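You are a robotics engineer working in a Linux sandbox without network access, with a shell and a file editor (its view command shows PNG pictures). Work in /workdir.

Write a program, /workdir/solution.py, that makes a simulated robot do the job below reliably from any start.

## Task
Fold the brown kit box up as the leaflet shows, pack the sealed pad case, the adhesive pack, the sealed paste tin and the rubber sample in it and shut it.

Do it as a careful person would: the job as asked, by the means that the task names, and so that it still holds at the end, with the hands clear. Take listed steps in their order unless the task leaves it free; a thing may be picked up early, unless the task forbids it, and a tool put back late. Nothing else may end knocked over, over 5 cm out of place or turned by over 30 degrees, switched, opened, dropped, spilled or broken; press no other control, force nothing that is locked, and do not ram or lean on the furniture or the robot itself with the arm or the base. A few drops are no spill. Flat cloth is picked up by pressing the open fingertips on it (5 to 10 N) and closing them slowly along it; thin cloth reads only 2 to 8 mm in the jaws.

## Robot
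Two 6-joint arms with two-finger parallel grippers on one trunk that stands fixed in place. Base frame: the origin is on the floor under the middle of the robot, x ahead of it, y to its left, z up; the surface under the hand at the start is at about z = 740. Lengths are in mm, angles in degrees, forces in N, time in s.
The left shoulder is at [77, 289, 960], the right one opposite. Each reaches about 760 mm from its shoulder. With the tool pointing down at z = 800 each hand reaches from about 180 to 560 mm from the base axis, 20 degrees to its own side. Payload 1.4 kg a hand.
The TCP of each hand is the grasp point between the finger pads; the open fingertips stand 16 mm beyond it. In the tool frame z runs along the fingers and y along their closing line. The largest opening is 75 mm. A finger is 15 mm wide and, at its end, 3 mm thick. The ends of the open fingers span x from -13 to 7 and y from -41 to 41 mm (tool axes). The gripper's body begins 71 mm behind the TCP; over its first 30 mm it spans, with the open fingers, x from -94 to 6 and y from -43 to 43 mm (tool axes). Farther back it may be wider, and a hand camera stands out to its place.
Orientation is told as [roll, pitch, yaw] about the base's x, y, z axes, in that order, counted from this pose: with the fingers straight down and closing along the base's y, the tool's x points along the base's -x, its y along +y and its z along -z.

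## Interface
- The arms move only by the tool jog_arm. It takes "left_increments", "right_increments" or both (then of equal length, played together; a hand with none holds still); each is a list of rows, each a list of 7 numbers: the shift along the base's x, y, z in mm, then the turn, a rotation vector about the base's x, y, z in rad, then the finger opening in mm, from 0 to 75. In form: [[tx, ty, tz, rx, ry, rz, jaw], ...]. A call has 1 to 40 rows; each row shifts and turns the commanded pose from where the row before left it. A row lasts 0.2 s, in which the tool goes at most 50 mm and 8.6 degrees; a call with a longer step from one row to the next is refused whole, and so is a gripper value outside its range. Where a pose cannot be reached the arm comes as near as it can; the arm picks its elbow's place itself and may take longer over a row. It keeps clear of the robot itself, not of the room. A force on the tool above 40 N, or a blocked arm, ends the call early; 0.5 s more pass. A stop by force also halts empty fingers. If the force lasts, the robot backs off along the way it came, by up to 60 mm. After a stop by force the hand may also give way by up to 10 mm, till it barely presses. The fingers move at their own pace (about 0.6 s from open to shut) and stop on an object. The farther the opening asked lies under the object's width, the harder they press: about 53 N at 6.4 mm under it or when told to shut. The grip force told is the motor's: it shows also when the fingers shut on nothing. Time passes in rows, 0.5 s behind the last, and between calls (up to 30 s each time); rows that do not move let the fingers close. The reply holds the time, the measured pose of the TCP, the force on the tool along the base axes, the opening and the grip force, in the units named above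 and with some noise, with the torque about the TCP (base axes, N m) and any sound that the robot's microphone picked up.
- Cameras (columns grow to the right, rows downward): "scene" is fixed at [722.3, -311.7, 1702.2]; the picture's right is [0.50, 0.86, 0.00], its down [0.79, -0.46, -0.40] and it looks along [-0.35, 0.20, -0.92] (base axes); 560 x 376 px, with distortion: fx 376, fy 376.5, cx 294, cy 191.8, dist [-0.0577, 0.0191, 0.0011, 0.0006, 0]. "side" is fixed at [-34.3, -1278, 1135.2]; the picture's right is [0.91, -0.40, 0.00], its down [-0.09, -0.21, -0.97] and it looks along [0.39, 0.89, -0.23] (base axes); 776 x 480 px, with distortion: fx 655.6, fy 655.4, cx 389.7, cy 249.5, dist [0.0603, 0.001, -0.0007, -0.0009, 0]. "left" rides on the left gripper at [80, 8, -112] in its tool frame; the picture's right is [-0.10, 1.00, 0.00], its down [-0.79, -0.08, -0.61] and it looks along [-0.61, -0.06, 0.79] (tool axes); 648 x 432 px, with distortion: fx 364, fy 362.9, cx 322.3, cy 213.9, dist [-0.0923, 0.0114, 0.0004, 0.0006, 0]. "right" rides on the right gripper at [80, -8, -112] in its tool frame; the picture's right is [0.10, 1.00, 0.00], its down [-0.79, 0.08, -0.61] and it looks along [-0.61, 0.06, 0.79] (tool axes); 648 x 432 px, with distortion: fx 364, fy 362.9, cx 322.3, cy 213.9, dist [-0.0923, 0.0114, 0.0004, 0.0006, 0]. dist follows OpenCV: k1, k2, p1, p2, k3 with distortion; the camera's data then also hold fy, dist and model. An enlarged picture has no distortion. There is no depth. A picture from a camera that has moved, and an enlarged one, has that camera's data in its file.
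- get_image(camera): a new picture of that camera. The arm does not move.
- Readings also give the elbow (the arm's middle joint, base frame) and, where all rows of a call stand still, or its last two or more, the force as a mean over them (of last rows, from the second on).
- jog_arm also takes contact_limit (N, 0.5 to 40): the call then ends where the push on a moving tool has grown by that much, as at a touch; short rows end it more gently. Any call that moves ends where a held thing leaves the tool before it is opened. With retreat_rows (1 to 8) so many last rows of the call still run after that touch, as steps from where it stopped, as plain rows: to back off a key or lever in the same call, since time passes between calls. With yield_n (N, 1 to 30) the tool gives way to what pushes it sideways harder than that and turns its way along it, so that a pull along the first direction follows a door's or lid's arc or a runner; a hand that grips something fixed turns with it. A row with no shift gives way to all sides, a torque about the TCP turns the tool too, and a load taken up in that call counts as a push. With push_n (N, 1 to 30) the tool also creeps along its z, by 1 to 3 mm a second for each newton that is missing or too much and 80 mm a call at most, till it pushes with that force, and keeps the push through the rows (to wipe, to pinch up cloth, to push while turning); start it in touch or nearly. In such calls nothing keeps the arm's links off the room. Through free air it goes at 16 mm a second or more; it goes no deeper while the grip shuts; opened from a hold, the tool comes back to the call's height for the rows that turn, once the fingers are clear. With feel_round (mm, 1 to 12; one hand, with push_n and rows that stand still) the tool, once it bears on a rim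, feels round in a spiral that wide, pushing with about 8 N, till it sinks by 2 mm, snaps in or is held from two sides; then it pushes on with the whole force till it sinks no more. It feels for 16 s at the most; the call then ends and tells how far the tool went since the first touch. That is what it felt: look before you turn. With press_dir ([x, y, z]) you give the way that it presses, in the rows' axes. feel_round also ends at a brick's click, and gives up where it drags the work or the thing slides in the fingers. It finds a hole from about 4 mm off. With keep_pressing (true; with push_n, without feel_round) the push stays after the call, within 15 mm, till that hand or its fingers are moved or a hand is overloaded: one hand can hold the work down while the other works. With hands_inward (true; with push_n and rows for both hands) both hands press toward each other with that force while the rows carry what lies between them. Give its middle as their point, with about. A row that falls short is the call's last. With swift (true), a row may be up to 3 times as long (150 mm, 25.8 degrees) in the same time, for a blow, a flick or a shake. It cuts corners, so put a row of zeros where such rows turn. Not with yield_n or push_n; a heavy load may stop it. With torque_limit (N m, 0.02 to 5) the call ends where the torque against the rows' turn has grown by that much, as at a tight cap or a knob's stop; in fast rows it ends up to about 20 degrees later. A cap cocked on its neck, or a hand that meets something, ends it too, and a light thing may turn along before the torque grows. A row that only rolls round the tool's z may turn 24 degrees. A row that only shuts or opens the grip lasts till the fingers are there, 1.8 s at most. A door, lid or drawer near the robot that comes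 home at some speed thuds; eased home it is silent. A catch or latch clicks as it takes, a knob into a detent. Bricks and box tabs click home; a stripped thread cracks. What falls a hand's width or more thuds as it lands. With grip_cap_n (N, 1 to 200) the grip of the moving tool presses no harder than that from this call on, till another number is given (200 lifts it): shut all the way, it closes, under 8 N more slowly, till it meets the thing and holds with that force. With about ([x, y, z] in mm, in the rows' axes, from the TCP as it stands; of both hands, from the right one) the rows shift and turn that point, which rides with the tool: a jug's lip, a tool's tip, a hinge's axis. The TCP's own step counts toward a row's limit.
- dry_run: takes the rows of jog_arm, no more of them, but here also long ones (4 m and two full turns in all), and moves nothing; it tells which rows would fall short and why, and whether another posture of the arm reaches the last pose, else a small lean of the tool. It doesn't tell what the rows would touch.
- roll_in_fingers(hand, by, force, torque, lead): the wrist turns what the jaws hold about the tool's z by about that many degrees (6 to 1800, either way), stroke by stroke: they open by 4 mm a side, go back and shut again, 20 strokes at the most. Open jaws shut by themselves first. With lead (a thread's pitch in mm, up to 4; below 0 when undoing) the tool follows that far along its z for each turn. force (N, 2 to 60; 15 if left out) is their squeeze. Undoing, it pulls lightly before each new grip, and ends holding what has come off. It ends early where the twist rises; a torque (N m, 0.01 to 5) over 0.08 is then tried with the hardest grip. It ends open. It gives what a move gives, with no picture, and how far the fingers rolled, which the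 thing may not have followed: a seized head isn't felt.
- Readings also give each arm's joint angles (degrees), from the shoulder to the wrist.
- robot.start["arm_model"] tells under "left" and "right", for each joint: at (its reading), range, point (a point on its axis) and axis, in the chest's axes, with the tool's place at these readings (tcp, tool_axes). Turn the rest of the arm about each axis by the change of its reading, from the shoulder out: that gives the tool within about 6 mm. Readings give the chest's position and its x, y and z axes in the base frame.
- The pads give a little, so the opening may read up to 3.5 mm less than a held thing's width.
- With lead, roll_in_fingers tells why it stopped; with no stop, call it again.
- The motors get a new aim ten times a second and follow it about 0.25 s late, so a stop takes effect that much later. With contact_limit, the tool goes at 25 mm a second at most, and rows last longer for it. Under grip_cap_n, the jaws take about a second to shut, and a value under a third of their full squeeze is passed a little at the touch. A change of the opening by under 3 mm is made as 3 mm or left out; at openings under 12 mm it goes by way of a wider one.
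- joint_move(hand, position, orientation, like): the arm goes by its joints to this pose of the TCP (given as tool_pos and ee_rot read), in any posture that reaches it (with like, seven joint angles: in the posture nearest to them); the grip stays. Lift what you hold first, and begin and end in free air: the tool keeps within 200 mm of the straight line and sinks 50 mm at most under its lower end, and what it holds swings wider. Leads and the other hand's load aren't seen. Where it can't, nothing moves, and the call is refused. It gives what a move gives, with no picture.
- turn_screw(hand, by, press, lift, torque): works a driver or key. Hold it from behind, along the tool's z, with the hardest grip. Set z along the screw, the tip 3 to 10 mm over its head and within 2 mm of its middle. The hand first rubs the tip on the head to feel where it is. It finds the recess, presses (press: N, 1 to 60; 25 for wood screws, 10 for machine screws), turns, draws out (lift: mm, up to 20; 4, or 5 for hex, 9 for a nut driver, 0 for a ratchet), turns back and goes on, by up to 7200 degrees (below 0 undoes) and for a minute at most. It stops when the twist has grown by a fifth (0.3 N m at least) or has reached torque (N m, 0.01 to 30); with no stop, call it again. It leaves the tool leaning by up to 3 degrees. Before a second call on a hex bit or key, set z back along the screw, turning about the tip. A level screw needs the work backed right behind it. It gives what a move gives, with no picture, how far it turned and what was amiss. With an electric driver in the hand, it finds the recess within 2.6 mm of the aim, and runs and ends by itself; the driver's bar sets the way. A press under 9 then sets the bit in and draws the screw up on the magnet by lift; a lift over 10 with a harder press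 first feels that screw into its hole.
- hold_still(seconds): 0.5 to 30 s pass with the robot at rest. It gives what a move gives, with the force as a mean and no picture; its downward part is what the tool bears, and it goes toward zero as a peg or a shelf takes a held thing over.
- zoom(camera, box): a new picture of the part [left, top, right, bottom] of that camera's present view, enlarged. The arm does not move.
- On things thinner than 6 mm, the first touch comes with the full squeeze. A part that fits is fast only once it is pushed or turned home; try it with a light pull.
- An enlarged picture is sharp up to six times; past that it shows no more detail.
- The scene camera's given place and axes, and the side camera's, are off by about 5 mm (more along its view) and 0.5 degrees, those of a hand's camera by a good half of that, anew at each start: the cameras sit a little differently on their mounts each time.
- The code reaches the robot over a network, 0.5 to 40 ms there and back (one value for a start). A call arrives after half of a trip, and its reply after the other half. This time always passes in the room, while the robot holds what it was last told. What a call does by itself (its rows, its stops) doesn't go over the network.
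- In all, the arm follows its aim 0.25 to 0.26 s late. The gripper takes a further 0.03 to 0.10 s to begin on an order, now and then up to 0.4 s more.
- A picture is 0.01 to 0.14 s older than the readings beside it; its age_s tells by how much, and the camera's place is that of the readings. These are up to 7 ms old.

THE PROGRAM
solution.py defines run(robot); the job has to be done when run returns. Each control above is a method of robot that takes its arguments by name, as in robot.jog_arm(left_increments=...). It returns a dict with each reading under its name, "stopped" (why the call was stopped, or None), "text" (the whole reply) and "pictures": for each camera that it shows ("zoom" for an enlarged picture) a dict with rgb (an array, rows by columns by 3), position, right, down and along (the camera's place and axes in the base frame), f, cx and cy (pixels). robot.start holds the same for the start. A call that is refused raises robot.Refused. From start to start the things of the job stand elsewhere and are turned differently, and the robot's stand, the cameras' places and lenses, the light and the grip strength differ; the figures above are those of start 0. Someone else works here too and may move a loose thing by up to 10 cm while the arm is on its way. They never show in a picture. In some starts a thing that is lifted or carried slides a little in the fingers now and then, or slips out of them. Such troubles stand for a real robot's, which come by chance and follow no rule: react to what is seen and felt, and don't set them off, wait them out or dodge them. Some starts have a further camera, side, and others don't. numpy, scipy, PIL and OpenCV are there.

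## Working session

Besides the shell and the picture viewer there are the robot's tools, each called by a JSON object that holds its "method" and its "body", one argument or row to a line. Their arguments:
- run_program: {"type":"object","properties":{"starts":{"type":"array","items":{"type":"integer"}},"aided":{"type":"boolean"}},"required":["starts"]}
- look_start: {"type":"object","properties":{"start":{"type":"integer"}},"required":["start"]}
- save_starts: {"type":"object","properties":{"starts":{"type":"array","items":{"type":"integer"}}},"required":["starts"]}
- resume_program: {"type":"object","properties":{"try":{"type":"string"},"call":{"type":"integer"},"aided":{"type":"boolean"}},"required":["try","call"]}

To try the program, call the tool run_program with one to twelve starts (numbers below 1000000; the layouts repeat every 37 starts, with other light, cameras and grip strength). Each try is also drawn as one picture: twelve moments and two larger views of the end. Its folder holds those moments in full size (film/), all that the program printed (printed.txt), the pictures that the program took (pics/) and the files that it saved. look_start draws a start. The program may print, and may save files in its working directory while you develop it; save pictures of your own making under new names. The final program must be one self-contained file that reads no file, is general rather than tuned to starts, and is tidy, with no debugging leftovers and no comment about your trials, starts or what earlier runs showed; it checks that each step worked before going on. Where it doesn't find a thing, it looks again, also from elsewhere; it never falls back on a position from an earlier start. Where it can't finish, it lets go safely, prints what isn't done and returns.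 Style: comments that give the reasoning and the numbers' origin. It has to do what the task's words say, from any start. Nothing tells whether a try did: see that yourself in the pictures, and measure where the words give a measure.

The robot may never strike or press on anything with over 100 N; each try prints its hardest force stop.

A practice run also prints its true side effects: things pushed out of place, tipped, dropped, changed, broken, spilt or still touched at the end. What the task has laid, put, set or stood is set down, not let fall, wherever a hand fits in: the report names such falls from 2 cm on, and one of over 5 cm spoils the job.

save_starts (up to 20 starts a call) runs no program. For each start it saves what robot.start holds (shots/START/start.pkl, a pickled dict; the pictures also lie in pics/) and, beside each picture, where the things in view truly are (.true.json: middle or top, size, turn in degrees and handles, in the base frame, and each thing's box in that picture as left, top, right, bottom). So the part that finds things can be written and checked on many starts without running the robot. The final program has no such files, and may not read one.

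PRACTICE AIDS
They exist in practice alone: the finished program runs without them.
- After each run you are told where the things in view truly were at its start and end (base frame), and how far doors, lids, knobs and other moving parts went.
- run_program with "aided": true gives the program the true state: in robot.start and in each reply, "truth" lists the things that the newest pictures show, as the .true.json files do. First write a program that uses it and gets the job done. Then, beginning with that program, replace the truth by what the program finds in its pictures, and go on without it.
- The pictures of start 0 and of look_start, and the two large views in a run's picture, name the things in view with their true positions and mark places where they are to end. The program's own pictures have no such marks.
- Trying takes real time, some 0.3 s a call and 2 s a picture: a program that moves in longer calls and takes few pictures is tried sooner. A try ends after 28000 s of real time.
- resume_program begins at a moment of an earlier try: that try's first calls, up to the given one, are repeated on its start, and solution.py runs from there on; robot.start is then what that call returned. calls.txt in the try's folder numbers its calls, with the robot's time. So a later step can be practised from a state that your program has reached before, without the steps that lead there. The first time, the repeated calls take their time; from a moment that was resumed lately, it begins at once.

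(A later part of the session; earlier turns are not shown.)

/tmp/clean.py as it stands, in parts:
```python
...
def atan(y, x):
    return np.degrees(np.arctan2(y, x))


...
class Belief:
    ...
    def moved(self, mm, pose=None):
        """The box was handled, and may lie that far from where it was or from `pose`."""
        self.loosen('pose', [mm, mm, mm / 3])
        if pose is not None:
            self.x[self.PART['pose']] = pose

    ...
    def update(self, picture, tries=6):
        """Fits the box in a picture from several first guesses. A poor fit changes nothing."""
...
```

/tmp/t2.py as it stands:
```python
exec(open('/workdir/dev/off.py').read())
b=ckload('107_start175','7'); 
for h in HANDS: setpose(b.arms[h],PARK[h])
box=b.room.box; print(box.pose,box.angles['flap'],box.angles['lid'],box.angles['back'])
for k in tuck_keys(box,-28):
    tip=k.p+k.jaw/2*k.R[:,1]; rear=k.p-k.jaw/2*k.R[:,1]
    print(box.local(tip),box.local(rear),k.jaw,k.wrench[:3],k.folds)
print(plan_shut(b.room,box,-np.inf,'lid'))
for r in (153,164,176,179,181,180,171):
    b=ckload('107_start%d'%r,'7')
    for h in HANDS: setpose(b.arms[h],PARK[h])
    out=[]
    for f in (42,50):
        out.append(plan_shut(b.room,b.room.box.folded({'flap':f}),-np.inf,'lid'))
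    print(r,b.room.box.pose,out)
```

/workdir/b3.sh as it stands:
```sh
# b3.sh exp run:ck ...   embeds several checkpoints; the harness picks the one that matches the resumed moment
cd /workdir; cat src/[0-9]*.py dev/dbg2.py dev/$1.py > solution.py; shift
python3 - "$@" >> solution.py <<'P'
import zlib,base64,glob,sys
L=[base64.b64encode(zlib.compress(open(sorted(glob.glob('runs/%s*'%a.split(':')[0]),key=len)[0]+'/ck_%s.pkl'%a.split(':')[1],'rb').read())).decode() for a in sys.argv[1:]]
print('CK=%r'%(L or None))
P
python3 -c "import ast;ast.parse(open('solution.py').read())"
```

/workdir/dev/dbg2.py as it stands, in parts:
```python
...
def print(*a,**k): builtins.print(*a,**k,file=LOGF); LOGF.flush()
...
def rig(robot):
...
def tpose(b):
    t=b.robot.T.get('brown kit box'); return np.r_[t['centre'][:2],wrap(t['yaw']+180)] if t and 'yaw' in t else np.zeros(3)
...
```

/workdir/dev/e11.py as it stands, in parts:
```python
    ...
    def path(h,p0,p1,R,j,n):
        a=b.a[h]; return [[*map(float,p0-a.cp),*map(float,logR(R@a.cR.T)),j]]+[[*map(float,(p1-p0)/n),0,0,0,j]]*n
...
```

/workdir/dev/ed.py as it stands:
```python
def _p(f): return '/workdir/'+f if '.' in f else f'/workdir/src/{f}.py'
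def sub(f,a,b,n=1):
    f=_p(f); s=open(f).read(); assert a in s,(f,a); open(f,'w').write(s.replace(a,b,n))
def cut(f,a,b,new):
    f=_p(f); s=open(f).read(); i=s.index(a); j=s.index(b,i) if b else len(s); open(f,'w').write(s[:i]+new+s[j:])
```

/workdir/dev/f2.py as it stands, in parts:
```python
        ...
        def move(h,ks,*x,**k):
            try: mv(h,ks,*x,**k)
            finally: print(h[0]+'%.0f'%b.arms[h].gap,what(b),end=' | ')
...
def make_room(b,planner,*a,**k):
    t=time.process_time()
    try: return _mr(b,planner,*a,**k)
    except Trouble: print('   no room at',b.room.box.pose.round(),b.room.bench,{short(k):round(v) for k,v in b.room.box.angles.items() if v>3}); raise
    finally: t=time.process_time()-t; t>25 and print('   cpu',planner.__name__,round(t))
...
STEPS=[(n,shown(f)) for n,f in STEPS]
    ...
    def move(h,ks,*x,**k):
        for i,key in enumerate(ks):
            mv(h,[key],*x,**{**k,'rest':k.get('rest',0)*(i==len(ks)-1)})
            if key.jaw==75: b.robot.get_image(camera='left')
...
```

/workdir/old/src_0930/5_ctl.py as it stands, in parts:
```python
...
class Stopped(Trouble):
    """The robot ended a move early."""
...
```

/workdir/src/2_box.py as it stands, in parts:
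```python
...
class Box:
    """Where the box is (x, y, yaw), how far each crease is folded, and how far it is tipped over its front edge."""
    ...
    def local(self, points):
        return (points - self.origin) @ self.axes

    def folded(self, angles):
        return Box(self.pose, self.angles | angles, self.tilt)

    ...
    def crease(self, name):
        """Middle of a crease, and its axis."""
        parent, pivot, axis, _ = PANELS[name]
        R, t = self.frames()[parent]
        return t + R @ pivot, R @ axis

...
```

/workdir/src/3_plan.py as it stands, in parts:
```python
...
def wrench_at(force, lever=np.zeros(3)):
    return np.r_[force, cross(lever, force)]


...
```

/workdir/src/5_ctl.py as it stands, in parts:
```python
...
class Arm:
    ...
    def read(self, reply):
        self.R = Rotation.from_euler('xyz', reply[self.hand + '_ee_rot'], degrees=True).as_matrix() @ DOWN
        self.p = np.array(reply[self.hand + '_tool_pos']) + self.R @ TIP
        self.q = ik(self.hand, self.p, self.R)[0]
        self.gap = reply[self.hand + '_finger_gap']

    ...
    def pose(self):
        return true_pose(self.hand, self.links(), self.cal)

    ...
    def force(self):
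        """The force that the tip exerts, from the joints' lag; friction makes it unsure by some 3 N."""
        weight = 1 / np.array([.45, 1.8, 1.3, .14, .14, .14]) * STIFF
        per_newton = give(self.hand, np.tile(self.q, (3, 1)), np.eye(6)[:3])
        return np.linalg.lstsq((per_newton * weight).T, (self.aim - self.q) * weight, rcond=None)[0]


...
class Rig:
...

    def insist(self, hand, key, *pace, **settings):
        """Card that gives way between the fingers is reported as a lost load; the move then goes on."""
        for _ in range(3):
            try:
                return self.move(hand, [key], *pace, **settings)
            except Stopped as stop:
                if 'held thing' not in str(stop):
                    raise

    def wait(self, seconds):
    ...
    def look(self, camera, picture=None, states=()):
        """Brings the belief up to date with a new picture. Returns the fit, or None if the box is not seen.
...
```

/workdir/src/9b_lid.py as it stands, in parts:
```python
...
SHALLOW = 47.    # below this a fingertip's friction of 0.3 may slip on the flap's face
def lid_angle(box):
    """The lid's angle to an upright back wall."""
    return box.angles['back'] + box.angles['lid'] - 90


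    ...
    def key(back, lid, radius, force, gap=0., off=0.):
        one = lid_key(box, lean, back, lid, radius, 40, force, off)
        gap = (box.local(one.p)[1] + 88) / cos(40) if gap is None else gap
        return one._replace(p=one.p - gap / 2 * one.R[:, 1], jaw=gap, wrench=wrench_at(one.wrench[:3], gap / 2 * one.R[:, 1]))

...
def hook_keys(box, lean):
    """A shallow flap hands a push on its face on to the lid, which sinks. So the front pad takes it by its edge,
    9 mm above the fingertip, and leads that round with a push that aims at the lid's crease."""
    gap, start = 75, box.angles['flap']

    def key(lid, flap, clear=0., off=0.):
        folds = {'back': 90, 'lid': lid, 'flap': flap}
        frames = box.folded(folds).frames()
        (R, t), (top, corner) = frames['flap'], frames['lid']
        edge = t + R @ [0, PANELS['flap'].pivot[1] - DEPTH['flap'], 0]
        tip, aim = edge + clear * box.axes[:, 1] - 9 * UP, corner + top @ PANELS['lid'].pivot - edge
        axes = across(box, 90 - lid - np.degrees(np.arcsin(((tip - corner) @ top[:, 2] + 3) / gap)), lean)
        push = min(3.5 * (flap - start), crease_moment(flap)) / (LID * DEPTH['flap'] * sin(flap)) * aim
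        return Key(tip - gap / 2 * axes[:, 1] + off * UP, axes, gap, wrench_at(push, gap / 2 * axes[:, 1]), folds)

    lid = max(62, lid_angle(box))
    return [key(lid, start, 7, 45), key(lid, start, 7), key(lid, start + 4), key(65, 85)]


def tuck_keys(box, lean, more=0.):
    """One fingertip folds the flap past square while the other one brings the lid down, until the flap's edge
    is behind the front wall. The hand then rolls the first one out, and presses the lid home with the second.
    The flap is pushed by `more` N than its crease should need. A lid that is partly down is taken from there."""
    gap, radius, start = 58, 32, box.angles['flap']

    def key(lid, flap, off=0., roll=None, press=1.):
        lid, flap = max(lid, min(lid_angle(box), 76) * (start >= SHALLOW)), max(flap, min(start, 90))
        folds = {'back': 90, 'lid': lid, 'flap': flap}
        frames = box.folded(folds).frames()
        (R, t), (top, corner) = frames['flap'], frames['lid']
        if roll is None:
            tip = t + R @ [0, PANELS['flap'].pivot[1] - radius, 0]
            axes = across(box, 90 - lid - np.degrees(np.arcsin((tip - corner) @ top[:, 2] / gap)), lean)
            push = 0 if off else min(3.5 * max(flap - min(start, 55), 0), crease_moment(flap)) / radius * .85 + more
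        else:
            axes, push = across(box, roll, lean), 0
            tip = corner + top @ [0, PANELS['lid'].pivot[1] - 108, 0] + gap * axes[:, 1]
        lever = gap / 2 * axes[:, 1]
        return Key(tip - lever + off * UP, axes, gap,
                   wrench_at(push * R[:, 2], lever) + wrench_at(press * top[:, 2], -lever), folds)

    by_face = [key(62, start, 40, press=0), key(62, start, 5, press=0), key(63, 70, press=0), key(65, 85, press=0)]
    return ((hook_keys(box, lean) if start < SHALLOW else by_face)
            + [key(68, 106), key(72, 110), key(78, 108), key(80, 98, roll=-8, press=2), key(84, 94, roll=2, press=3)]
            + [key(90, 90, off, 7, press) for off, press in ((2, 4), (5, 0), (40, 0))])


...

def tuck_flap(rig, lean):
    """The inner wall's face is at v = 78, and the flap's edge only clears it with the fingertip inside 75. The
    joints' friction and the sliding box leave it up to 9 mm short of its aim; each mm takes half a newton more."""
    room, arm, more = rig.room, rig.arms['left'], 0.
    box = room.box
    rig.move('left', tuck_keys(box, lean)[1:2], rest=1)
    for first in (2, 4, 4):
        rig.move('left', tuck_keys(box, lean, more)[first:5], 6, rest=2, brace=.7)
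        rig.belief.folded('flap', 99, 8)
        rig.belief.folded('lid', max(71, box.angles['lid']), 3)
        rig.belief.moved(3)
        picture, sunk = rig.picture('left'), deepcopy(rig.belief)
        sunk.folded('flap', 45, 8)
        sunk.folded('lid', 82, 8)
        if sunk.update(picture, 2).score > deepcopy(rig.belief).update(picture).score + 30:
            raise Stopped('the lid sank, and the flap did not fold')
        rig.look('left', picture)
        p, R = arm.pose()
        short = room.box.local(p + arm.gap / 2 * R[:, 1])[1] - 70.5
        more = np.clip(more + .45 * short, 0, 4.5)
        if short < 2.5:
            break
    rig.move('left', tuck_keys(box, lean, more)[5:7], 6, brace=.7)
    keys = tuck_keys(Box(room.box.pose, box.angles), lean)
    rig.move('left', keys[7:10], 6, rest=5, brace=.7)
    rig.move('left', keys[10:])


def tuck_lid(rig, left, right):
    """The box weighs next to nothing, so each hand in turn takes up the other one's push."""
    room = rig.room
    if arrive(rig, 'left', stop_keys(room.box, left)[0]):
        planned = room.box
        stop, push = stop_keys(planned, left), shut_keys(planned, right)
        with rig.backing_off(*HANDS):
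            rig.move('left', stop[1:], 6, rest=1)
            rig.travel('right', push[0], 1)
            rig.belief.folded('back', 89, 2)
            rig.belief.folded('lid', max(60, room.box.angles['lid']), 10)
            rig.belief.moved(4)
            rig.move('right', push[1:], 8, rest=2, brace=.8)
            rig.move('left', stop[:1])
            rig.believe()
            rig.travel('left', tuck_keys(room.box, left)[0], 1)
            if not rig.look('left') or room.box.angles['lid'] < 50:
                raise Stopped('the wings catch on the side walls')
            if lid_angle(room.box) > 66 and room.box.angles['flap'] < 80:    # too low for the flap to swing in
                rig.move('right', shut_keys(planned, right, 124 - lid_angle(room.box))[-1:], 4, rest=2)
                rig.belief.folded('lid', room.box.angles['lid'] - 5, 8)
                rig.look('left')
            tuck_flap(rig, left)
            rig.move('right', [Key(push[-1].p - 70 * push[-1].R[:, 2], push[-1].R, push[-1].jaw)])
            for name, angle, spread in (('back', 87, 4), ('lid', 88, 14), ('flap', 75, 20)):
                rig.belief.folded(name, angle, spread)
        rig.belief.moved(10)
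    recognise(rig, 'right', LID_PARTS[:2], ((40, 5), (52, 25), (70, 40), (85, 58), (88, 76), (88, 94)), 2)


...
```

```bash
cd /workdir; ls runs/108_start175/pics | head -20; ls runs/108_start175/film; python3 - <<'P'
import cv2,glob,os,numpy as np
fs=sorted([f for f in glob.glob('runs/108_start175/pics/*.png')],key=lambda f:int(os.path.basename(f).split('_')[0]))
print([os.path.basename(f) for f in fs[:14]])
ims=[]
for f in fs[:12]:
    a=cv2.resize(cv2.imread(f),(420,280),interpolation=cv2.INTER_AREA); cv2.putText(a,os.path.basename(f),(2,14),0,.5,(0,0,255),2); ims.append(a)
cv2.imwrite('/tmp/m.png',np.vstack([np.hstack(ims[i:i+4]) for i in range(0,12,4)]))
P
```

```text
1005_left.json
1005_left.png
1007_left.json
1007_left.png
1012_left.json
1012_left.png
1013_scene.json
1013_scene.png
1024_scene.json
1024_scene.png
1026_right.json
1026_right.png
1029_left.json
1029_left.png
1035_left.json
1035_left.png
1037_left.json
1037_left.png
1042_left.json
1042_left.png
00_0s.png
01_53s.png
02_130s.png
03_213s.png
04_339s.png
05_696s.png
06_862s.png
07_1185s.png
08_1459s.png
09_1734s.png
10_1969s.png
11_1969s.png
['855_left.png', '857_left.png', '864_left.png', '866_left.png', '868_left.png', '870_left.png', '880_scene.png', '882_right.png', '885_left.png', '892_left.png', '894_left.png', '896_left.png', '898_left.png', '908_scene.png']
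```

View /tmp/m.png

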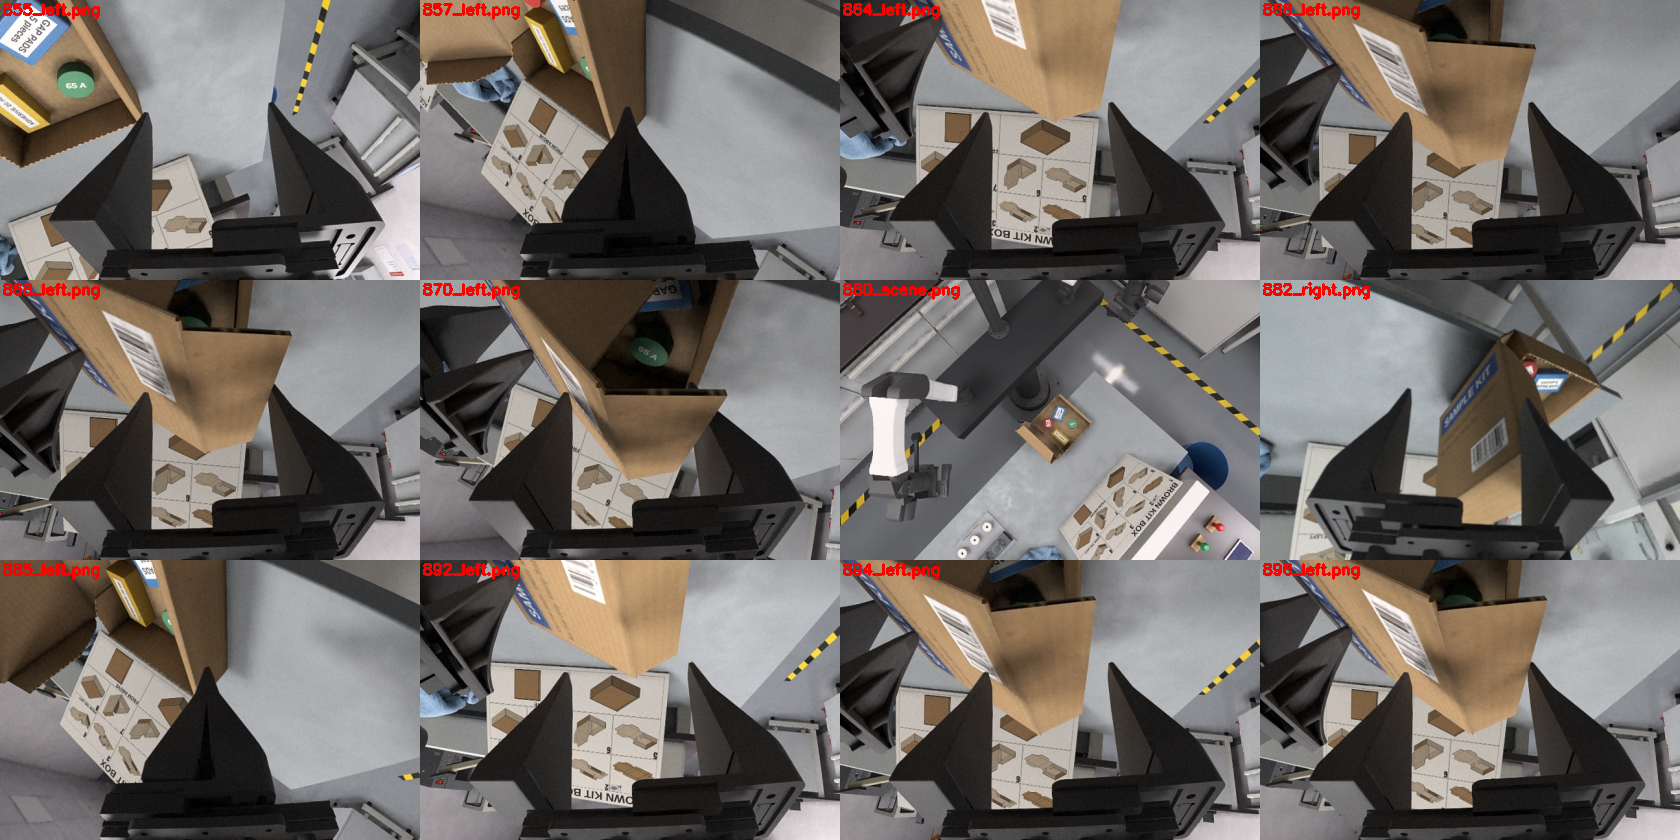

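```bash
cd /workdir; cat > /tmp/e3.py <<'E'
exec(open('/workdir/dev/ed.py').read())
sub('9b_lid','''9 mm above the fingertip, and leads that round with a push that aims at the lid's crease."""''','''9 mm above the fingertip, and pushes that in on the level, which lifts the lid by some 10 degrees instead."""''')
sub('9b_lid',"top[:, 2] + 3) / gap)), lean)","top[:, 2] + 1) / gap)), lean)")
sub('9b_lid',"key(lid, start, 7), key(lid, start + 4), key(65, 85)]","key(lid, start, 7), key(53, 85)]")
sub('9b_lid',"    gap, radius, start = 58, 32, box.angles['flap']","    radius, start = 32, box.angles['flap']")
sub('9b_lid',"def key(lid, flap, off=0., roll=None, press=1.):","def key(lid, flap, off=0., roll=None, press=1., gap=58):")
sub('9b_lid',"(hook_keys(box, lean) if start < SHALLOW else by_face)","(hook_keys(box, lean) + [key(66, 95, press=2, gap=75)] if start < SHALLOW else by_face)")
E
python3 /tmp/e3.py; cat >> dev/f2.py <<'E'
def shut_lid(b):
    tuck_lid(b,*make_room(b,plan_shut,'lid'))
STEPS[-1]=('shut',shut_lid)
E
sh b3.sh f2 107_start175:7; python3 /tmp/t2.py
```

```text
[ 398.2 -128.6    0.8] 42.75199051391184 1.6389503923242774 36.757846774408755
[  0.  108.3 157.3] [  0.   33.9 166.7] 75 [ 0. -0. -0.] {'back': 90, 'lid': 62, 'flap': np.float64(42.75199051391184)}
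[  0.  108.3 112.3] [  0.   33.9 121.7] 75 [ 0. -0. -0.] {'back': 90, 'lid': 62, 'flap': np.float64(42.75199051391184)}
[ -0.   74.9 111.5] [  0.    0.9 123.8] 75 [ 0.  -2.9 -1.2] {'back': 90, 'lid': 53, 'flap': 85}
[-0.  74.2 91.3] [-0.  -0.7 94.7] 75 [ 0.  -2.7 -3. ] {'back': 90, 'lid': 66, 'flap': 95}
[-0.  69.5 84.2] [-0.  12.8 96.5] 58 [ 0.1 -3.7 -1.4] {'back': 90, 'lid': 68, 'flap': 106}
[-0.  68.9 73.1] [-0.  13.  88.7] 58 [ 0.1 -3.9 -0.8] {'back': 90, 'lid': 72, 'flap': 110}
[ 0.  71.1 56.7] [ 0.  17.3 78.4] 58 [ 0.1 -3.9 -0.5] {'back': 90, 'lid': 78, 'flap': 108}
[-0. 77. 67.] [ 0.  19.6 75. ] 58 [-0.   0.3 -2. ] {'back': 90, 'lid': 80, 'flap': 98}
[ 0.  78.7 69.6] [-0.  20.8 67.6] 58 [-0.   0.3 -3. ] {'back': 90, 'lid': 84, 'flap': 94}
[-0.  79.1 65.4] [-0.  21.5 58.3] 58 [-0.  0. -4.] {'back': 90, 'lid': 90, 'flap': 90}
[-0.  79.1 68.4] [-0.  21.5 61.3] 58 [ 0.  0. -0.] {'back': 90, 'lid': 90, 'flap': 90}
[ -0.   79.1 103.4] [-0.  21.5 96.3] 58 [ 0.  0. -0.] {'back': 90, 'lid': 90, 'flap': 90}
((-28, -15), np.float64(2.4717610645796704))
153 [361.4 -91.9   0.4] [((-15, 0), np.float64(4.631744190102992)), ((-15, -15), 7.5)]
164 [ 357.6 -103.    -0.7] [((-15, 0), np.float64(0.6768558410755734)), ((-15, 0), np.float64(6.300260468950039))]
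176 [415.9 -19.3 -24.6] [((-15, 0), np.float64(3.4124462393802126)), ((-15, 0), 7.0)]
179 [367.6 -14.2 -13.1] [((-15, 0), 7.0), ((-15, 0), 7.0)]
181 [ 324.1 -100.2    0. ] [((0, 0), np.float64(0.5556693028062849)), ((0, 0), np.float64(2.619357032825102))]
180 [ 374.  -131.5   -0.5] [((-15, 0), np.float64(-4.95075326113988)), ((-15, -15), np.float64(-4.95075326113988))]
171 [399.2 -99.3   0.1] [((-28, -15), np.float64(-2.911391966394625)), ((-28, -15), np.float64(4.515057930133668))]
```

{"method": "resume_program", "body": {
  "try": "107_start175",
  "call": 792,
  "aided": true
}}

```text
start 175: the program ran to its end; ended at 1545 s after 31 calls; force stops 0; side effects: none; picture: runs/109_start175/film.png
truly, at the start (base frame, mm): brown kit box middle [498.0, -229.0, 741.0], turned 156.0 degrees; sealed pad case middle [506.0, 41.0, 749.0], turned -11.0 degrees; brown kit box inside top [497.0, -231.0, 743.0], turned 156.0 degrees; adhesive pack middle [625.0, 90.0, 750.0], turned -74.0 degrees; sealed paste tin middle [421.0, 51.0, 749.0], turned -6.0 degrees; rubber sample middle [390.0, 137.0, 749.0], turned 82.0 degrees; brown kit box right back ear middle [345.0, -284.0, 741.0], turned to 0.0 degrees (shut 90.0, open 0.0); brown kit box right side middle [390.0, -181.0, 741.0], turned to 0.0 degrees (shut 90.0, open 0.0); brown kit box back wall middle [452.0, -333.0, 741.0], turned to -0.0 degrees (shut 90.0, open 0.0); brown kit box right lid wing middle [308.0, -391.0, 741.0], turned to 0.0 degrees (shut 90.0, open 0.0); brown kit box right front ear middle [436.0, -79.0, 741.0], turned to -0.0 degrees (shut 90.0, open 0.0); brown kit box lid middle [408.0, -432.0, 741.0], turned to -0.0 degrees (shut 90.0, open 0.0); brown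 kit box front wall middle [544.0, -126.0, 741.0], turned to -0.0 degrees (shut 90.0, open 0.0); brown kit box wall top middle [556.0, -99.0, 741.0], turned to -0.0 degrees (shut 90.0, open 0.0); brown kit box left back ear middle [560.0, -380.0, 741.0], turned to 0.0 degrees (shut 90.0, open 0.0); brown kit box inner wall middle [568.0, -72.0, 741.0], turned to -0.0 degrees (shut 90.0, open 0.0)
truly, at the end (base frame, mm): brown kit box middle [406.0, -122.0, 741.0], turned 180.0 degrees; sealed pad case middle [368.0, -92.0, 752.0], turned -68.0 degrees; brown kit box inside top [406.0, -124.0, 743.0], turned 180.0 degrees; adhesive pack middle [440.0, -164.0, 753.0], turned -180.0 degrees; sealed paste tin middle [362.0, -155.0, 752.0], turned -40.0 degrees; rubber sample middle [440.0, -88.0, 752.0], turned 65.0 degrees; brown kit box right lid wing middle [320.0, -237.0, 867.0], turned to 92.8 degrees (shut 90.0, open 0.0); brown kit box lid flap middle [406.0, -252.0, 954.0], turned to 62.9 degrees (shut 90.0, open 0.0); brown kit box lid middle [405.0, -258.0, 861.0], turned to 34.6 degrees (shut 90.0, open 0.0); bored stopper middle [480.0, -618.0, 762.0], turned -90.0 degrees; bored stopper middle [480.0, -688.0, 762.0], turned -90.0 degrees; ageing tube middle [565.0, -618.0, 803.0], turned -90.0 degrees; brown kit box right back ear middle [343.0, -205.0, 768.0], turned to 90.6 degrees (shut 90.0, open 0.0); brown kit box left lid wing middle [493.0, -238.0, 867.0], turned to 87.6 degrees (shut 90.0, open 0.0); bored stopper middle [480.0, -758.0, 762.0], turned -90.0 degrees; brown kit box back wall middle [406.0, -227.0, 761.0], turned to 46.6 degrees (shut 90.0, open 0.0)
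truly, parts that move: brown kit box right back ear turns from 90 (shut) to 0 (open) degrees: 0 at the start, 0 to 92.7 on the way, 90.6 at the end; brown kit box right side turns from 90 (shut) to 0 (open) degrees: 0 at the start, 0 to 89.2 on the way, 89.2 at the end; brown kit box back wall turns from 90 (shut) to 0 (open) degrees: -0 at the start, -0 to 90.5 on the way, 46.6 at the end; brown kit box right lid wing turns from 90 (shut) to 0 (open) degrees: 0 at the start, 0 to 92.9 on the way, 92.8 at the end; brown kit box right front ear turns from 90 (shut) to 0 (open) degrees: -0 at the start, -0 to -0 on the way, -0 at the end; brown kit box lid turns from 90 (shut) to 0 (open) degrees: -0 at the start, -0.7 to 65.2 on the way, 34.6 at the end; brown kit box front wall turns from 90 (shut) to 0 (open) degrees: -0 at the start, -0 to 89.5 on the way, 89.5 at the end; brown kit box wall top turns from 90 (shut) to 0 (open) degrees: -0 at the start, -0 to 90.4 on the way, 90.1 at the end
DONE front=90 top=90 inner=89 back=47 lid=35 flap=63 near=89 nfe=90 nbe=91 nw=93 far=89 ffe=90 fbe=91 fw=88
```

```bash
cd /workdir; cat runs/109_start175/log.txt | cut -c1-260
```

```text
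tuck_lid -28 -15 n792 [ 398. -129.    1.]
    l0 38,-1,42 | r58 90,62,42 | l0 90,62,42 | l75 90,62,42 | l75 90,57,65 | l75 83,61,67 |   ! 808 move left: r 5 (left): the held thing left the tool; the commanded pose is now t
l56 89,65,120 | Backing off. left hand: stopped in row 5 (left hand): the held thing left the tool; the commanded pose is now the measured one
l75 89,64,104 | l75 89,58,95 | r75 88,58,94 | r75 88,58,93 |    look 817 scene 0.96 flap:43/63~1 lid:25/35~5 back:54/47~4
   look 819 right 0.93 flap:43/63~1
=> 47,35,63 d 7 8 -1 t1540
== shut front=90 top=90 inner=89 back=47 lid=35 flap=63 near=89 nfe=90 nbe=91 nw=93 far=89 ffe=90 fbe=91 fw=88 [ 406. -119.    0.] [ 406. -122.    0.] 
CK 8 819 t1540
DONE front=90 top=90 inner=89 back=47 lid=35 flap=63 near=89 nfe=90 nbe=91 nw=93 far=89 ffe=90 fbe=91 fw=88
```

```bash
cd /workdir; grep -n "insist" src/*.py; grep -n "def tpose" -A4 dev/*.py | head; cat > /tmp/e4.py <<'E'
exec(open('/workdir/dev/ed.py').read())
sub('5_ctl','''    def insist(self, hand, key, *pace, **settings):''','''    def insist(self, hand, keys, *pace, **settings):''')
sub('5_ctl','''                return self.move(hand, [key], *pace, **settings)
            except Stopped as stop:
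                if 'held thing' not in str(stop):
                    raise
''','''                return self.move(hand, keys, *pace, **settings)
            except Stopped as stop:
                if 'held thing' not in str(stop):
                    raise
                keys = keys[-1:]
''')
sub('9b_lid',"rig.move('left', tuck_keys(box, lean, more)[first:5], 6, rest=2, brace=.7)","rig.insist('left', tuck_keys(box, lean, more)[first:5], 6, rest=2, brace=.7)")
E
python3 /tmp/e4.py
```

```text
src/5_ctl.py:119:    def insist(self, hand, key, *pace, **settings):
src/9_front.py:113:            rig.insist('left', key, 6, rest=2)
src/9_front.py:117:                rig.insist('left', key, 6, rest=2)
src/9_front.py:121:            rig.insist('left', key, 6, rest=3)
src/9_front.py:226:                rig.insist('left', Key(*left.key()[:2], jaw), rest=3)
dev/dbg2.py:82:def tpose(b):
dev/dbg2.py-83-    t=b.robot.T.get('brown kit box'); return np.r_[t['centre'][:2],wrap(t['yaw']+180)] if t and 'yaw' in t else np.zeros(3)
dev/dbg2.py-84-def logged(f,label,what):
dev/dbg2.py-85-    def g(b,*a):
dev/dbg2.py-86-        p0=tpose(b); S=[]; mv=b.move
```

```bash
cd /workdir; sed -i "s/rig.insist('left', key, /rig.insist('left', [key], /; s/rig.insist('left', Key(\*left.key()\[:2\], jaw), rest=3)/rig.insist('left', [Key(*left.key()[:2], jaw)], rest=3)/" src/9_front.py; grep -n insist src/9_front.py
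cat dev/f1.py > dev/f2.py; cat >> dev/f2.py <<'E'
_tf=tuck_flap
def tuck_flap(b,lean):
    mv=b.move; A=b.arms['left']
    def move(h,ks,*x,**k):
        for i,key in enumerate(ks):
            try: mv(h,[key],*x,**{**k,'rest':k.get('rest',0)*(i==len(ks)-1)})
            finally:
                p,R=A.pose(); box=b.room.box; f=lambda p,R,g:(box.local(p+g/2*R[:,1])[1:].round(),round(atan(R[2,1],R[1,1])))
                print('plan',*f(key.p,key.R,key.jaw),'is',*f(p,R,A.gap),'F',A.force().round(),'g',b.reply['left_grip_force'],'box',box.pose[1].round(),tpose(b)[1],end='\n    ')
                if i==len(ks)-1 or key.folds.get('lid',0)>=78: b.robot.get_image(camera='left')
    b.move=move
    try: return _tf(b,lean)
    finally: b.move=mv
def shut_lid(b):
    tuck_lid(b,*make_room(b,plan_shut,'lid'))
STEPS[-1]=('shut',shut_lid)
E
sh b3.sh f2 107_start175:7
```

```text
113:            rig.insist('left', [key], 6, rest=2)
117:                rig.insist('left', [key], 6, rest=2)
121:            rig.insist('left', [key], 6, rest=3)
226:                rig.insist('left', [Key(*left.key()[:2], jaw)], rest=3)
```

{"method": "resume_program", "body": {
  "try": "107_start175",
  "call": 792,
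  "aided": true
}}

```text
start 175: the program ran to its end; ended at 1566 s after 46 calls; force stops 0; side effects: none; picture: runs/110_start175/film.png
truly, at the start (base frame, mm): brown kit box middle [498.0, -229.0, 741.0], turned 156.0 degrees; sealed pad case middle [506.0, 41.0, 749.0], turned -11.0 degrees; brown kit box inside top [497.0, -231.0, 743.0], turned 156.0 degrees; adhesive pack middle [625.0, 90.0, 750.0], turned -74.0 degrees; sealed paste tin middle [421.0, 51.0, 749.0], turned -6.0 degrees; rubber sample middle [390.0, 137.0, 749.0], turned 82.0 degrees; brown kit box right back ear middle [345.0, -284.0, 741.0], turned to 0.0 degrees (shut 90.0, open 0.0); brown kit box right side middle [390.0, -181.0, 741.0], turned to 0.0 degrees (shut 90.0, open 0.0); brown kit box back wall middle [452.0, -333.0, 741.0], turned to -0.0 degrees (shut 90.0, open 0.0); brown kit box right lid wing middle [308.0, -391.0, 741.0], turned to 0.0 degrees (shut 90.0, open 0.0); brown kit box right front ear middle [436.0, -79.0, 741.0], turned to -0.0 degrees (shut 90.0, open 0.0); brown kit box lid middle [408.0, -432.0, 741.0], turned to -0.0 degrees (shut 90.0, open 0.0); brown kit box front wall middle [544.0, -126.0, 741.0], turned to -0.0 degrees (shut 90.0, open 0.0); brown kit box wall top middle [556.0, -99.0, 741.0], turned to -0.0 degrees (shut 90.0, open 0.0); brown kit box left back ear middle [560.0, -380.0, 741.0], turned to 0.0 degrees (shut 90.0, open 0.0); brown kit box inner wall middle [568.0, -72.0, 741.0], turned to -0.0 degrees (shut 90.0, open 0.0)
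truly, at the end (base frame, mm): brown kit box middle [422.0, -67.0, 741.0], turned 178.0 degrees; sealed pad case middle [384.0, -35.0, 752.0], turned -70.0 degrees; brown kit box inside top [422.0, -69.0, 743.0], turned 178.0 degrees; adhesive pack middle [455.0, -111.0, 753.0], turned 179.0 degrees; sealed paste tin middle [377.0, -100.0, 752.0], turned -41.0 degrees; rubber sample middle [457.0, -33.0, 752.0], turned 63.0 degrees; bored stopper middle [480.0, -618.0, 762.0], turned -90.0 degrees; bored stopper middle [480.0, -688.0, 762.0], turned -90.0 degrees; brown kit box right lid wing middle [333.0, -178.0, 868.0], turned to 92.8 degrees (shut 90.0, open 0.0); brown kit box lid flap middle [419.0, -191.0, 949.0], turned to 80.4 degrees (shut 90.0, open 0.0); brown kit box lid middle [418.0, -201.0, 861.0], turned to 34.7 degrees (shut 90.0, open 0.0); ageing tube middle [565.0, -618.0, 803.0], turned -90.0 degrees; brown kit box wall top middle [425.0, 16.0, 795.0], turned to 90.0 degrees (shut 90.0, open 0.0); bored stopper middle [480.0, -758.0, 762.0], turned -90.0 degrees; brown kit box front wall middle [425.0, 20.0, 768.0], turned to 89.5 degrees (shut 90.0, open 0.0); ageing tube middle [565.0, -688.0, 803.0], turned -90.0 degrees
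truly, parts that move: brown kit box right back ear turns from 90 (shut) to 0 (open) degrees: 0 at the start, 0 to 92.7 on the way, 92.7 at the end; brown kit box right side turns from 90 (shut) to 0 (open) degrees: 0 at the start, 0 to 89.2 on the way, 89.2 at the end; brown kit box back wall turns from 90 (shut) to 0 (open) degrees: -0 at the start, -0 to 90.6 on the way, 47.5 at the end; brown kit box right lid wing turns from 90 (shut) to 0 (open) degrees: 0 at the start, 0 to 92.9 on the way, 92.8 at the end; brown kit box right front ear turns from 90 (shut) to 0 (open) degrees: -0 at the start, -0 to 89.6 on the way, 89.6 at the end; brown kit box lid turns from 90 (shut) to 0 (open) degrees: -0 at the start, -0.7 to 62.8 on the way, 34.7 at the end; brown kit box front wall turns from 90 (shut) to 0 (open) degrees: -0 at the start, -0 to 89.5 on the way, 89.5 at the end; brown kit box wall top turns from 90 (shut) to 0 (open) degrees: -0 at the start, -0 to 90.4 on the way, 90 at the end
DONE front=90 top=90 inner=89 back=48 lid=35 flap=80 near=89 nfe=90 nbe=93 nw=93 far=89 ffe=90 fbe=92 fw=88
```

```bash
cd /workdir; cat runs/110_start175/log.txt | cut -c1-200
```

```text
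tuck_lid -28 -15 n792 [ 398. -129.    1.]
    l0 38,-1,42 | r58 91,62,42 | l0 90,62,42 |    look 801 left 0.81 back:95/90~2 lid:56/63~2
l75 90,63,42 | plan [108. 112.] -7 is [105. 111.] -7 F [ 2. -2. -4.] g 0.1 box -131.0 -131.0
    l75 90,56,74 | plan [ 75. 111.] -9 is [ 85. 110.] -7 F [ 1. -6. -3.] g 0.1 box -131.0 -131.0
    l75 89,59,113 | plan [74. 91.] -3 is [60. 95.] -5 F [ 1. -2. -3.] g 0.2 box -131.0 -130.0
    l57 90,60,130 | plan [69. 84.] -12 is [51. 86.] -15 F [ 1. -3. -1.] g 0.8 box -131.0 -129.0
       look 808 left 0.90 flap:100/130~2
l57 90,62,131 | plan [66. 73.] -16 is [47. 79.] -18 F [ 2. -3. -1.] g 1.1 box -129.0 -129.0
    l57 90,63,131 | plan [68. 57.] -22 is [43. 69.] -26 F [ 0. -1.  1.] g 1.9 box -129.0 -129.0
    l58 90,60,137 | plan [77. 67.] -8 is [44. 81.] -14 F [ 2.  3. -4.] g 4.3 box -129.0 -128.0
    l59 90,54,136 | plan [79. 70.] 2 is [40. 94.] -7 F [ 3.  3. -6.] g 9.5 box -129.0 -128.0
    l59 90,51,136 | plan [79. 65.] 7 is [ 38. 100.] -3 F [ 4.  1. -9.] g 13.9 box -129.0 -128.0
    l59 90,50,136 | plan [79. 68.] 7 is [ 38. 103.] -3 F [ 3.  2. -3.] g 13.0 box -129.0 -128.0
      ! 820 move left: r 3 (left): the held thing left the tool; the commanded pose is now t
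l57 88,45,135 | plan [ 79. 103.] 7 is [ 59. 121.] 2 F [0. 0. 0.] g 1.8 box -129.0 -98.0
    Backing off. left hand: stopped in row 3 (left hand): the held thing left the tool; the commanded pose is now the measured one
l75 82,49,113 | l75 80,49,108 | r75 80,48,106 | r75 80,48,106 |    look 830 scene 0.99 flap:100/80~2 lid:27/34~5
   look 832 right 0.93 flap:100/80~2
   look 834 right 0.89 flap:106/80~2
=> 48,35,80 d 23 63 -3 t1558
== shut front=90 top=90 inner=89 back=48 lid=35 flap=80 near=89 nfe=90 nbe=93 nw=93 far=89 ffe=90 fbe=92 fw=88 [418. -67.  -2.] [422. -67.  -2.] 
CK 8 834 t1558
DONE front=90 top=90 inner=89 back=48 lid=35 flap=80 near=89 nfe=90 nbe=93 nw=93 far=89 ffe=90 fbe=92 fw=88
```

```bash
cd /workdir; cp src/9b_lid.py /tmp/9b_hook.py; cat > /tmp/e5.py <<'E'
exec(open('/workdir/dev/ed.py').read())
cut('9b_lid','def tuck_flap(','def tuck_lid(','''def tuck_flap(rig, lean):
    """The inner wall's face is at v = 78, and the flap's edge only clears it with the fingertip inside 75; much
    farther in, the lid's end wedges between the fingers. The joints' friction leaves the hand up to 15 mm off
    either way, so its push is mended at each key, by a third of a newton for each mm."""
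    room, arm, angles, more = rig.room, rig.arms['left'], rig.room.box.angles, 0.

    def keys():
        return tuck_keys(Box(room.box.pose, angles), lean)

    def lead(key):
        nonlocal more
        outward = room.box.axes[:, 1]
        for _ in range(4):
            push = wrench_at(-more * outward, key.jaw / 2 * key.R[:, 1])
            rig.insist('left', key._replace(wrench=key.wrench + push), 6, rest=1, brace=.7)
            p, R = arm.pose()
            short = (p + arm.gap / 2 * R[:, 1] - key.p - key.jaw / 2 * key.R[:, 1]) @ outward
            if -5 < short < 2.5:
                return
            more = np.clip(more + short / 3, -5, 4.5)

    rig.move('left', keys()[1:2], rest=1)
    for key in keys()[2:5]:
        lead(key)
    rig.belief.folded('flap', 99, 8)
    rig.belief.folded('lid', max(71, angles['lid']), 3)
    rig.belief.moved(3)
    picture, sunk = rig.picture('left'), deepcopy(rig.belief)
    sunk.folded('flap', 45, 8)
    sunk.folded('lid', 82, 8)
    if sunk.update(picture, 2).score > deepcopy(rig.belief).update(picture).score + 30:
        raise Stopped('the lid sank, and the flap did not fold')
    rig.look('left', picture)
    for key in keys()[4:7]:
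        lead(key)
    rig.move('left', keys()[7:10], 6, rest=5, brace=.7)
    rig.move('left', keys()[10:])


''')
sub('9b_lid',"def tuck_keys(box, lean, more=0.):","def tuck_keys(box, lean):")
sub('9b_lid',"The flap is pushed by `more` N than its crease should need. A lid","A lid")
sub('9b_lid'," / radius * .85 + more"," / radius * .85")
sub('5_ctl','''    def insist(self, hand, keys, *pace, **settings):''','''    def insist(self, hand, key, *pace, **settings):''')
sub('5_ctl','''                return self.move(hand, keys, *pace, **settings)
''','''                return self.move(hand, [key], *pace, **settings)
''')
sub('5_ctl','''                keys = keys[-1:]
''','')
E
python3 /tmp/e5.py; cp old/src_1545/9_front.py src/9_front.py; diff old/src_1545/5_ctl.py src/5_ctl.py; sed -i 's/if i==len(ks)-1 or key.folds.get(.lid.,0)>=78: b.robot.get_image(camera=.left.)/pass/' dev/f2.py; cp dev/f2.py dev/f3.py; echo "SHALLOW=0" >> dev/f3.py; sh b3.sh f3 107_start175:7
```

```text
(no output)
```

{"method": "resume_program", "body": {
  "try": "107_start175",
  "call": 792,
  "aided": true
}}

```text
start 175: the program ran to its end; ended at 1547 s after 32 calls; force stops 0; side effects: none; picture: runs/111_start175/film.png
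truly, at the start (base frame, mm): brown kit box middle [498.0, -229.0, 741.0], turned 156.0 degrees; sealed pad case middle [506.0, 41.0, 749.0], turned -11.0 degrees; brown kit box inside top [497.0, -231.0, 743.0], turned 156.0 degrees; adhesive pack middle [625.0, 90.0, 750.0], turned -74.0 degrees; sealed paste tin middle [421.0, 51.0, 749.0], turned -6.0 degrees; rubber sample middle [390.0, 137.0, 749.0], turned 82.0 degrees; brown kit box right back ear middle [345.0, -284.0, 741.0], turned to 0.0 degrees (shut 90.0, open 0.0); brown kit box right side middle [390.0, -181.0, 741.0], turned to 0.0 degrees (shut 90.0, open 0.0); brown kit box back wall middle [452.0, -333.0, 741.0], turned to -0.0 degrees (shut 90.0, open 0.0); brown kit box right lid wing middle [308.0, -391.0, 741.0], turned to 0.0 degrees (shut 90.0, open 0.0); brown kit box right front ear middle [436.0, -79.0, 741.0], turned to -0.0 degrees (shut 90.0, open 0.0); brown kit box lid middle [408.0, -432.0, 741.0], turned to -0.0 degrees (shut 90.0, open 0.0); brown kit box front wall middle [544.0, -126.0, 741.0], turned to -0.0 degrees (shut 90.0, open 0.0); brown kit box wall top middle [556.0, -99.0, 741.0], turned to -0.0 degrees (shut 90.0, open 0.0); brown kit box left back ear middle [560.0, -380.0, 741.0], turned to 0.0 degrees (shut 90.0, open 0.0); brown kit box inner wall middle [568.0, -72.0, 741.0], turned to -0.0 degrees (shut 90.0, open 0.0)
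truly, at the end (base frame, mm): brown kit box middle [400.0, -131.0, 741.0], turned -180.0 degrees; sealed pad case middle [361.0, -100.0, 752.0], turned -68.0 degrees; sealed paste tin middle [356.0, -164.0, 752.0], turned -40.0 degrees; bored stopper middle [480.0, -618.0, 762.0], turned -90.0 degrees; bored stopper middle [480.0, -688.0, 762.0], turned -90.0 degrees; brown kit box right back ear middle [338.0, -214.0, 768.0], turned to 89.6 degrees (shut 90.0, open 0.0); ageing tube middle [565.0, -618.0, 803.0], turned -90.0 degrees; bored stopper middle [480.0, -758.0, 762.0], turned -90.0 degrees; brown kit box back wall middle [400.0, -218.0, 768.0], turned to 87.7 degrees (shut 90.0, open 0.0); ageing tube middle [565.0, -688.0, 803.0], turned -90.0 degrees; tube board middle [520.0, -688.0, 759.0], turned -90.0 degrees; brown kit box left back ear middle [462.0, -214.0, 768.0], turned to 89.5 degrees (shut 90.0, open 0.0); brown kit box right lid wing middle [314.0, -135.0, 772.0], turned to 92.2 degrees (shut 90.0, open 0.0); ageing tube middle [565.0, -758.0, 803.0], turned -90.0 degrees; brown kit box right side middle [308.0, -131.0, 768.0], turned to 89.5 degrees (shut 90.0, open 0.0); brown kit box wall top middle [400.0, -47.0, 795.0], turned to 90.0 degrees (shut 90.0, open 0.0)
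truly, parts that move: brown kit box right back ear turns from 90 (shut) to 0 (open) degrees: 0 at the start, 0 to 92.7 on the way, 89.6 at the end; brown kit box right side turns from 90 (shut) to 0 (open) degrees: 0 at the start, 0 to 89.5 on the way, 89.5 at the end; brown kit box back wall turns from 90 (shut) to 0 (open) degrees: -0 at the start, -0 to 90.5 on the way, 87.7 at the end; brown kit box right lid wing turns from 90 (shut) to 0 (open) degrees: 0 at the start, 0 to 92.9 on the way, 92.2 at the end; brown kit box right front ear turns from 90 (shut) to 0 (open) degrees: -0 at the start, -0 to 89.6 on the way, 89.6 at the end; brown kit box lid turns from 90 (shut) to 0 (open) degrees: -0 at the start, -0.7 to 93.7 on the way, 93.7 at the end; brown kit box front wall turns from 90 (shut) to 0 (open) degrees: -0 at the start, -0 to 89.5 on the way, 89.5 at the end; brown kit box wall top turns from 90 (shut) to 0 (open) degrees: -0 at the start, -0 to 90.4 on the way, 90 at the end
DONE front=90 top=90 inner=89 back=88 lid=94 flap=86 near=90 nfe=90 nbe=90 nw=92 far=90 ffe=90 fbe=92 fw=88
```

```bash
cd /workdir; cat runs/111_start175/log.txt | cut -c1-200
```

```text
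tuck_lid -28 -15 n792 [ 398. -129.    1.]
    l0 38,-1,42 | r58 90,63,42 | l0 90,63,42 | l56 90,63,42 | plan [ 90. 126.] 4 is [ 87. 121.] 4 F [ 1. -1. -1.] g 0.1 box -127.0 -131.0
    l56 90,68,58 | plan [ 83. 107.] -6 is [ 84. 100.] -4 F [ 1. -3. -2.] g 0.4 box -127.0 -131.0
    l57 90,69,75 | plan [79. 97.] -10 is [79. 92.] -9 F [ 2. -4. -2.] g 1.5 box -127.0 -131.0
    l57 86,74,88 | plan [69. 84.] -12 is [70. 84.] -12 F [ 3. -7. -7.] g 2.2 box -127.0 -131.0
    l57 86,74,98 | plan [69. 84.] -12 is [70. 81.] -11 F [ 1. -4. -2.] g 1.9 box -130.0 -131.0
    l57 86,78,105 | plan [69. 73.] -16 is [69. 72.] -15 F [ 2. -6. -2.] g 1.8 box -130.0 -131.0
    l57 87,83,107 | plan [71. 57.] -22 is [69. 55.] -21 F [ 0. -4.  2.] g 1.8 box -130.0 -131.0
    l57 87,83,95 | plan [77. 67.] -8 is [73. 66.] -8 F [ 0.  1. -1.] g 4.3 box -130.0 -131.0
    l56 87,88,91 | plan [79. 70.] 2 is [75. 67.] 2 F [-0.  1. -1.] g 0.4 box -130.0 -131.0
    l56 88,94,86 | plan [79. 65.] 7 is [75. 61.] 7 F [-0.  0. -2.] g 0.0 box -130.0 -131.0
    l56 88,94,86 | plan [79. 68.] 7 is [76. 63.] 8 F [ 0. -0.  2.] g 0.1 box -130.0 -131.0
    l56 88,94,86 | plan [ 79. 103.] 7 is [ 71. 102.] 6 F [-0.  1.  3.] g 0.0 box -130.0 -131.0
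    r58 88,94,86 |    look 820 right 0.97 flap:76/86~1
=> 88,94,86 d 1 -1 -1 t1542
== shut front=90 top=90 inner=89 back=88 lid=94 flap=86 near=90 nfe=90 nbe=90 nw=92 far=90 ffe=90 fbe=92 fw=88 [ 398. -126.   -1.] [ 400. -131.    0.] 
CK 8 820 t1542
DONE front=90 top=90 inner=89 back=88 lid=94 flap=86 near=90 nfe=90 nbe=90 nw=92 far=90 ffe=90 fbe=92 fw=88
```

```bash
cd /workdir; cat dev/f2.py > dev/f4.py; cat >> dev/f4.py <<'E'
_tf2=tuck_flap
def bad(b,lean):
    box=b.room.box; ks=tuck_keys(box.folded({'flap':50}),lean)
    b.move('left',[k._replace(p=k.p-22*box.axes[:,1]) for k in ks[:2]]+[ks[8]._replace(p=ks[8].p-12*box.axes[:,1]),ks[9]._replace(p=ks[9].p-12*box.axes[:,1])],6,rest=5); b.move('left',ks[10:])
def shut_lid(b):
    global tuck_flap
    tuck_flap=bad
    tuck_lid(b,*make_room(b,plan_shut,'lid'))
    tuck_flap=_tf2
    for _ in range(2):
        tuck_lid(b,*make_room(b,plan_shut,'lid'))
        if lid_angle(b.room.box)>84: break
STEPS[-1]=('shut',shut_lid)
E
sh b3.sh f4 107_start175:7
```

```text
(no output)
```

{"method": "resume_program", "body": {
  "try": "107_start175",
  "call": 792,
  "aided": true
}}

```text
start 175: the program ran to its end; ended at 1680 s after 76 calls; force stops 0; side effects: none; picture: runs/112_start175/film.png
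truly, at the start (base frame, mm): brown kit box middle [498.0, -229.0, 741.0], turned 156.0 degrees; sealed pad case middle [506.0, 41.0, 749.0], turned -11.0 degrees; brown kit box inside top [497.0, -231.0, 743.0], turned 156.0 degrees; adhesive pack middle [625.0, 90.0, 750.0], turned -74.0 degrees; sealed paste tin middle [421.0, 51.0, 749.0], turned -6.0 degrees; rubber sample middle [390.0, 137.0, 749.0], turned 82.0 degrees; brown kit box right back ear middle [345.0, -284.0, 741.0], turned to 0.0 degrees (shut 90.0, open 0.0); brown kit box right side middle [390.0, -181.0, 741.0], turned to 0.0 degrees (shut 90.0, open 0.0); brown kit box back wall middle [452.0, -333.0, 741.0], turned to -0.0 degrees (shut 90.0, open 0.0); brown kit box right lid wing middle [308.0, -391.0, 741.0], turned to 0.0 degrees (shut 90.0, open 0.0); brown kit box right front ear middle [436.0, -79.0, 741.0], turned to -0.0 degrees (shut 90.0, open 0.0); brown kit box lid middle [408.0, -432.0, 741.0], turned to -0.0 degrees (shut 90.0, open 0.0); brown kit box front wall middle [544.0, -126.0, 741.0], turned to -0.0 degrees (shut 90.0, open 0.0); brown kit box wall top middle [556.0, -99.0, 741.0], turned to -0.0 degrees (shut 90.0, open 0.0); brown kit box left back ear middle [560.0, -380.0, 741.0], turned to 0.0 degrees (shut 90.0, open 0.0); brown kit box inner wall middle [568.0, -72.0, 741.0], turned to -0.0 degrees (shut 90.0, open 0.0)
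truly, at the end (base frame, mm): brown kit box middle [416.0, -122.0, 741.0], turned -173.0 degrees; sealed pad case middle [373.0, -96.0, 752.0], turned -61.0 degrees; brown kit box inside top [416.0, -123.0, 743.0], turned -173.0 degrees; adhesive pack middle [456.0, -159.0, 753.0], turned -172.0 degrees; sealed paste tin middle [377.0, -161.0, 752.0], turned -32.0 degrees; rubber sample middle [445.0, -82.0, 752.0], turned 72.0 degrees; bored stopper middle [480.0, -618.0, 762.0], turned -90.0 degrees; brown kit box right lid wing middle [341.0, -221.0, 864.0], turned to 91.1 degrees (shut 90.0, open 0.0); bored stopper middle [480.0, -688.0, 762.0], turned -90.0 degrees; brown kit box lid middle [430.0, -231.0, 863.0], turned to 47.5 degrees (shut 90.0, open 0.0); brown kit box lid flap middle [426.0, -199.0, 950.0], turned to 66.6 degrees (shut 90.0, open 0.0); ageing tube middle [565.0, -618.0, 803.0], turned -90.0 degrees; brown kit box right back ear middle [364.0, -210.0, 768.0], turned to 94.7 degrees (shut 90.0, open 0.0); bored stopper middle [480.0, -758.0, 762.0], turned -90.0 degrees; ageing tube middle [565.0, -688.0, 803.0], turned -90.0 degrees; tube board middle [520.0, -688.0, 759.0], turned -90.0 degrees
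truly, parts that move: brown kit box right back ear turns from 90 (shut) to 0 (open) degrees: 0 at the start, 0 to 110.1 on the way, 94.7 at the end; brown kit box right side turns from 90 (shut) to 0 (open) degrees: 0 at the start, 0 to 90.4 on the way, 90.1 at the end; brown kit box back wall turns from 90 (shut) to 0 (open) degrees: -0 at the start, -0 to 90.6 on the way, 50.1 at the end; brown kit box right lid wing turns from 90 (shut) to 0 (open) degrees: 0 at the start, 0 to 93 on the way, 91.1 at the end; brown kit box right front ear turns from 90 (shut) to 0 (open) degrees: -0 at the start, -0 to 89.6 on the way, 89.6 at the end; brown kit box lid turns from 90 (shut) to 0 (open) degrees: -0 at the start, -0.7 to 87.6 on the way, 47.5 at the end; brown kit box front wall turns from 90 (shut) to 0 (open) degrees: -0 at the start, -0 to 89.5 on the way, 89.5 at the end; brown kit box wall top turns from 90 (shut) to 0 (open) degrees: -0 at the start, -0 to 90.4 on the way, 89.1 at the end
DONE front=90 top=89 inner=90 back=50 lid=48 flap=67 near=90 nfe=90 nbe=95 nw=91 far=90 ffe=90 fbe=90 fw=88
```

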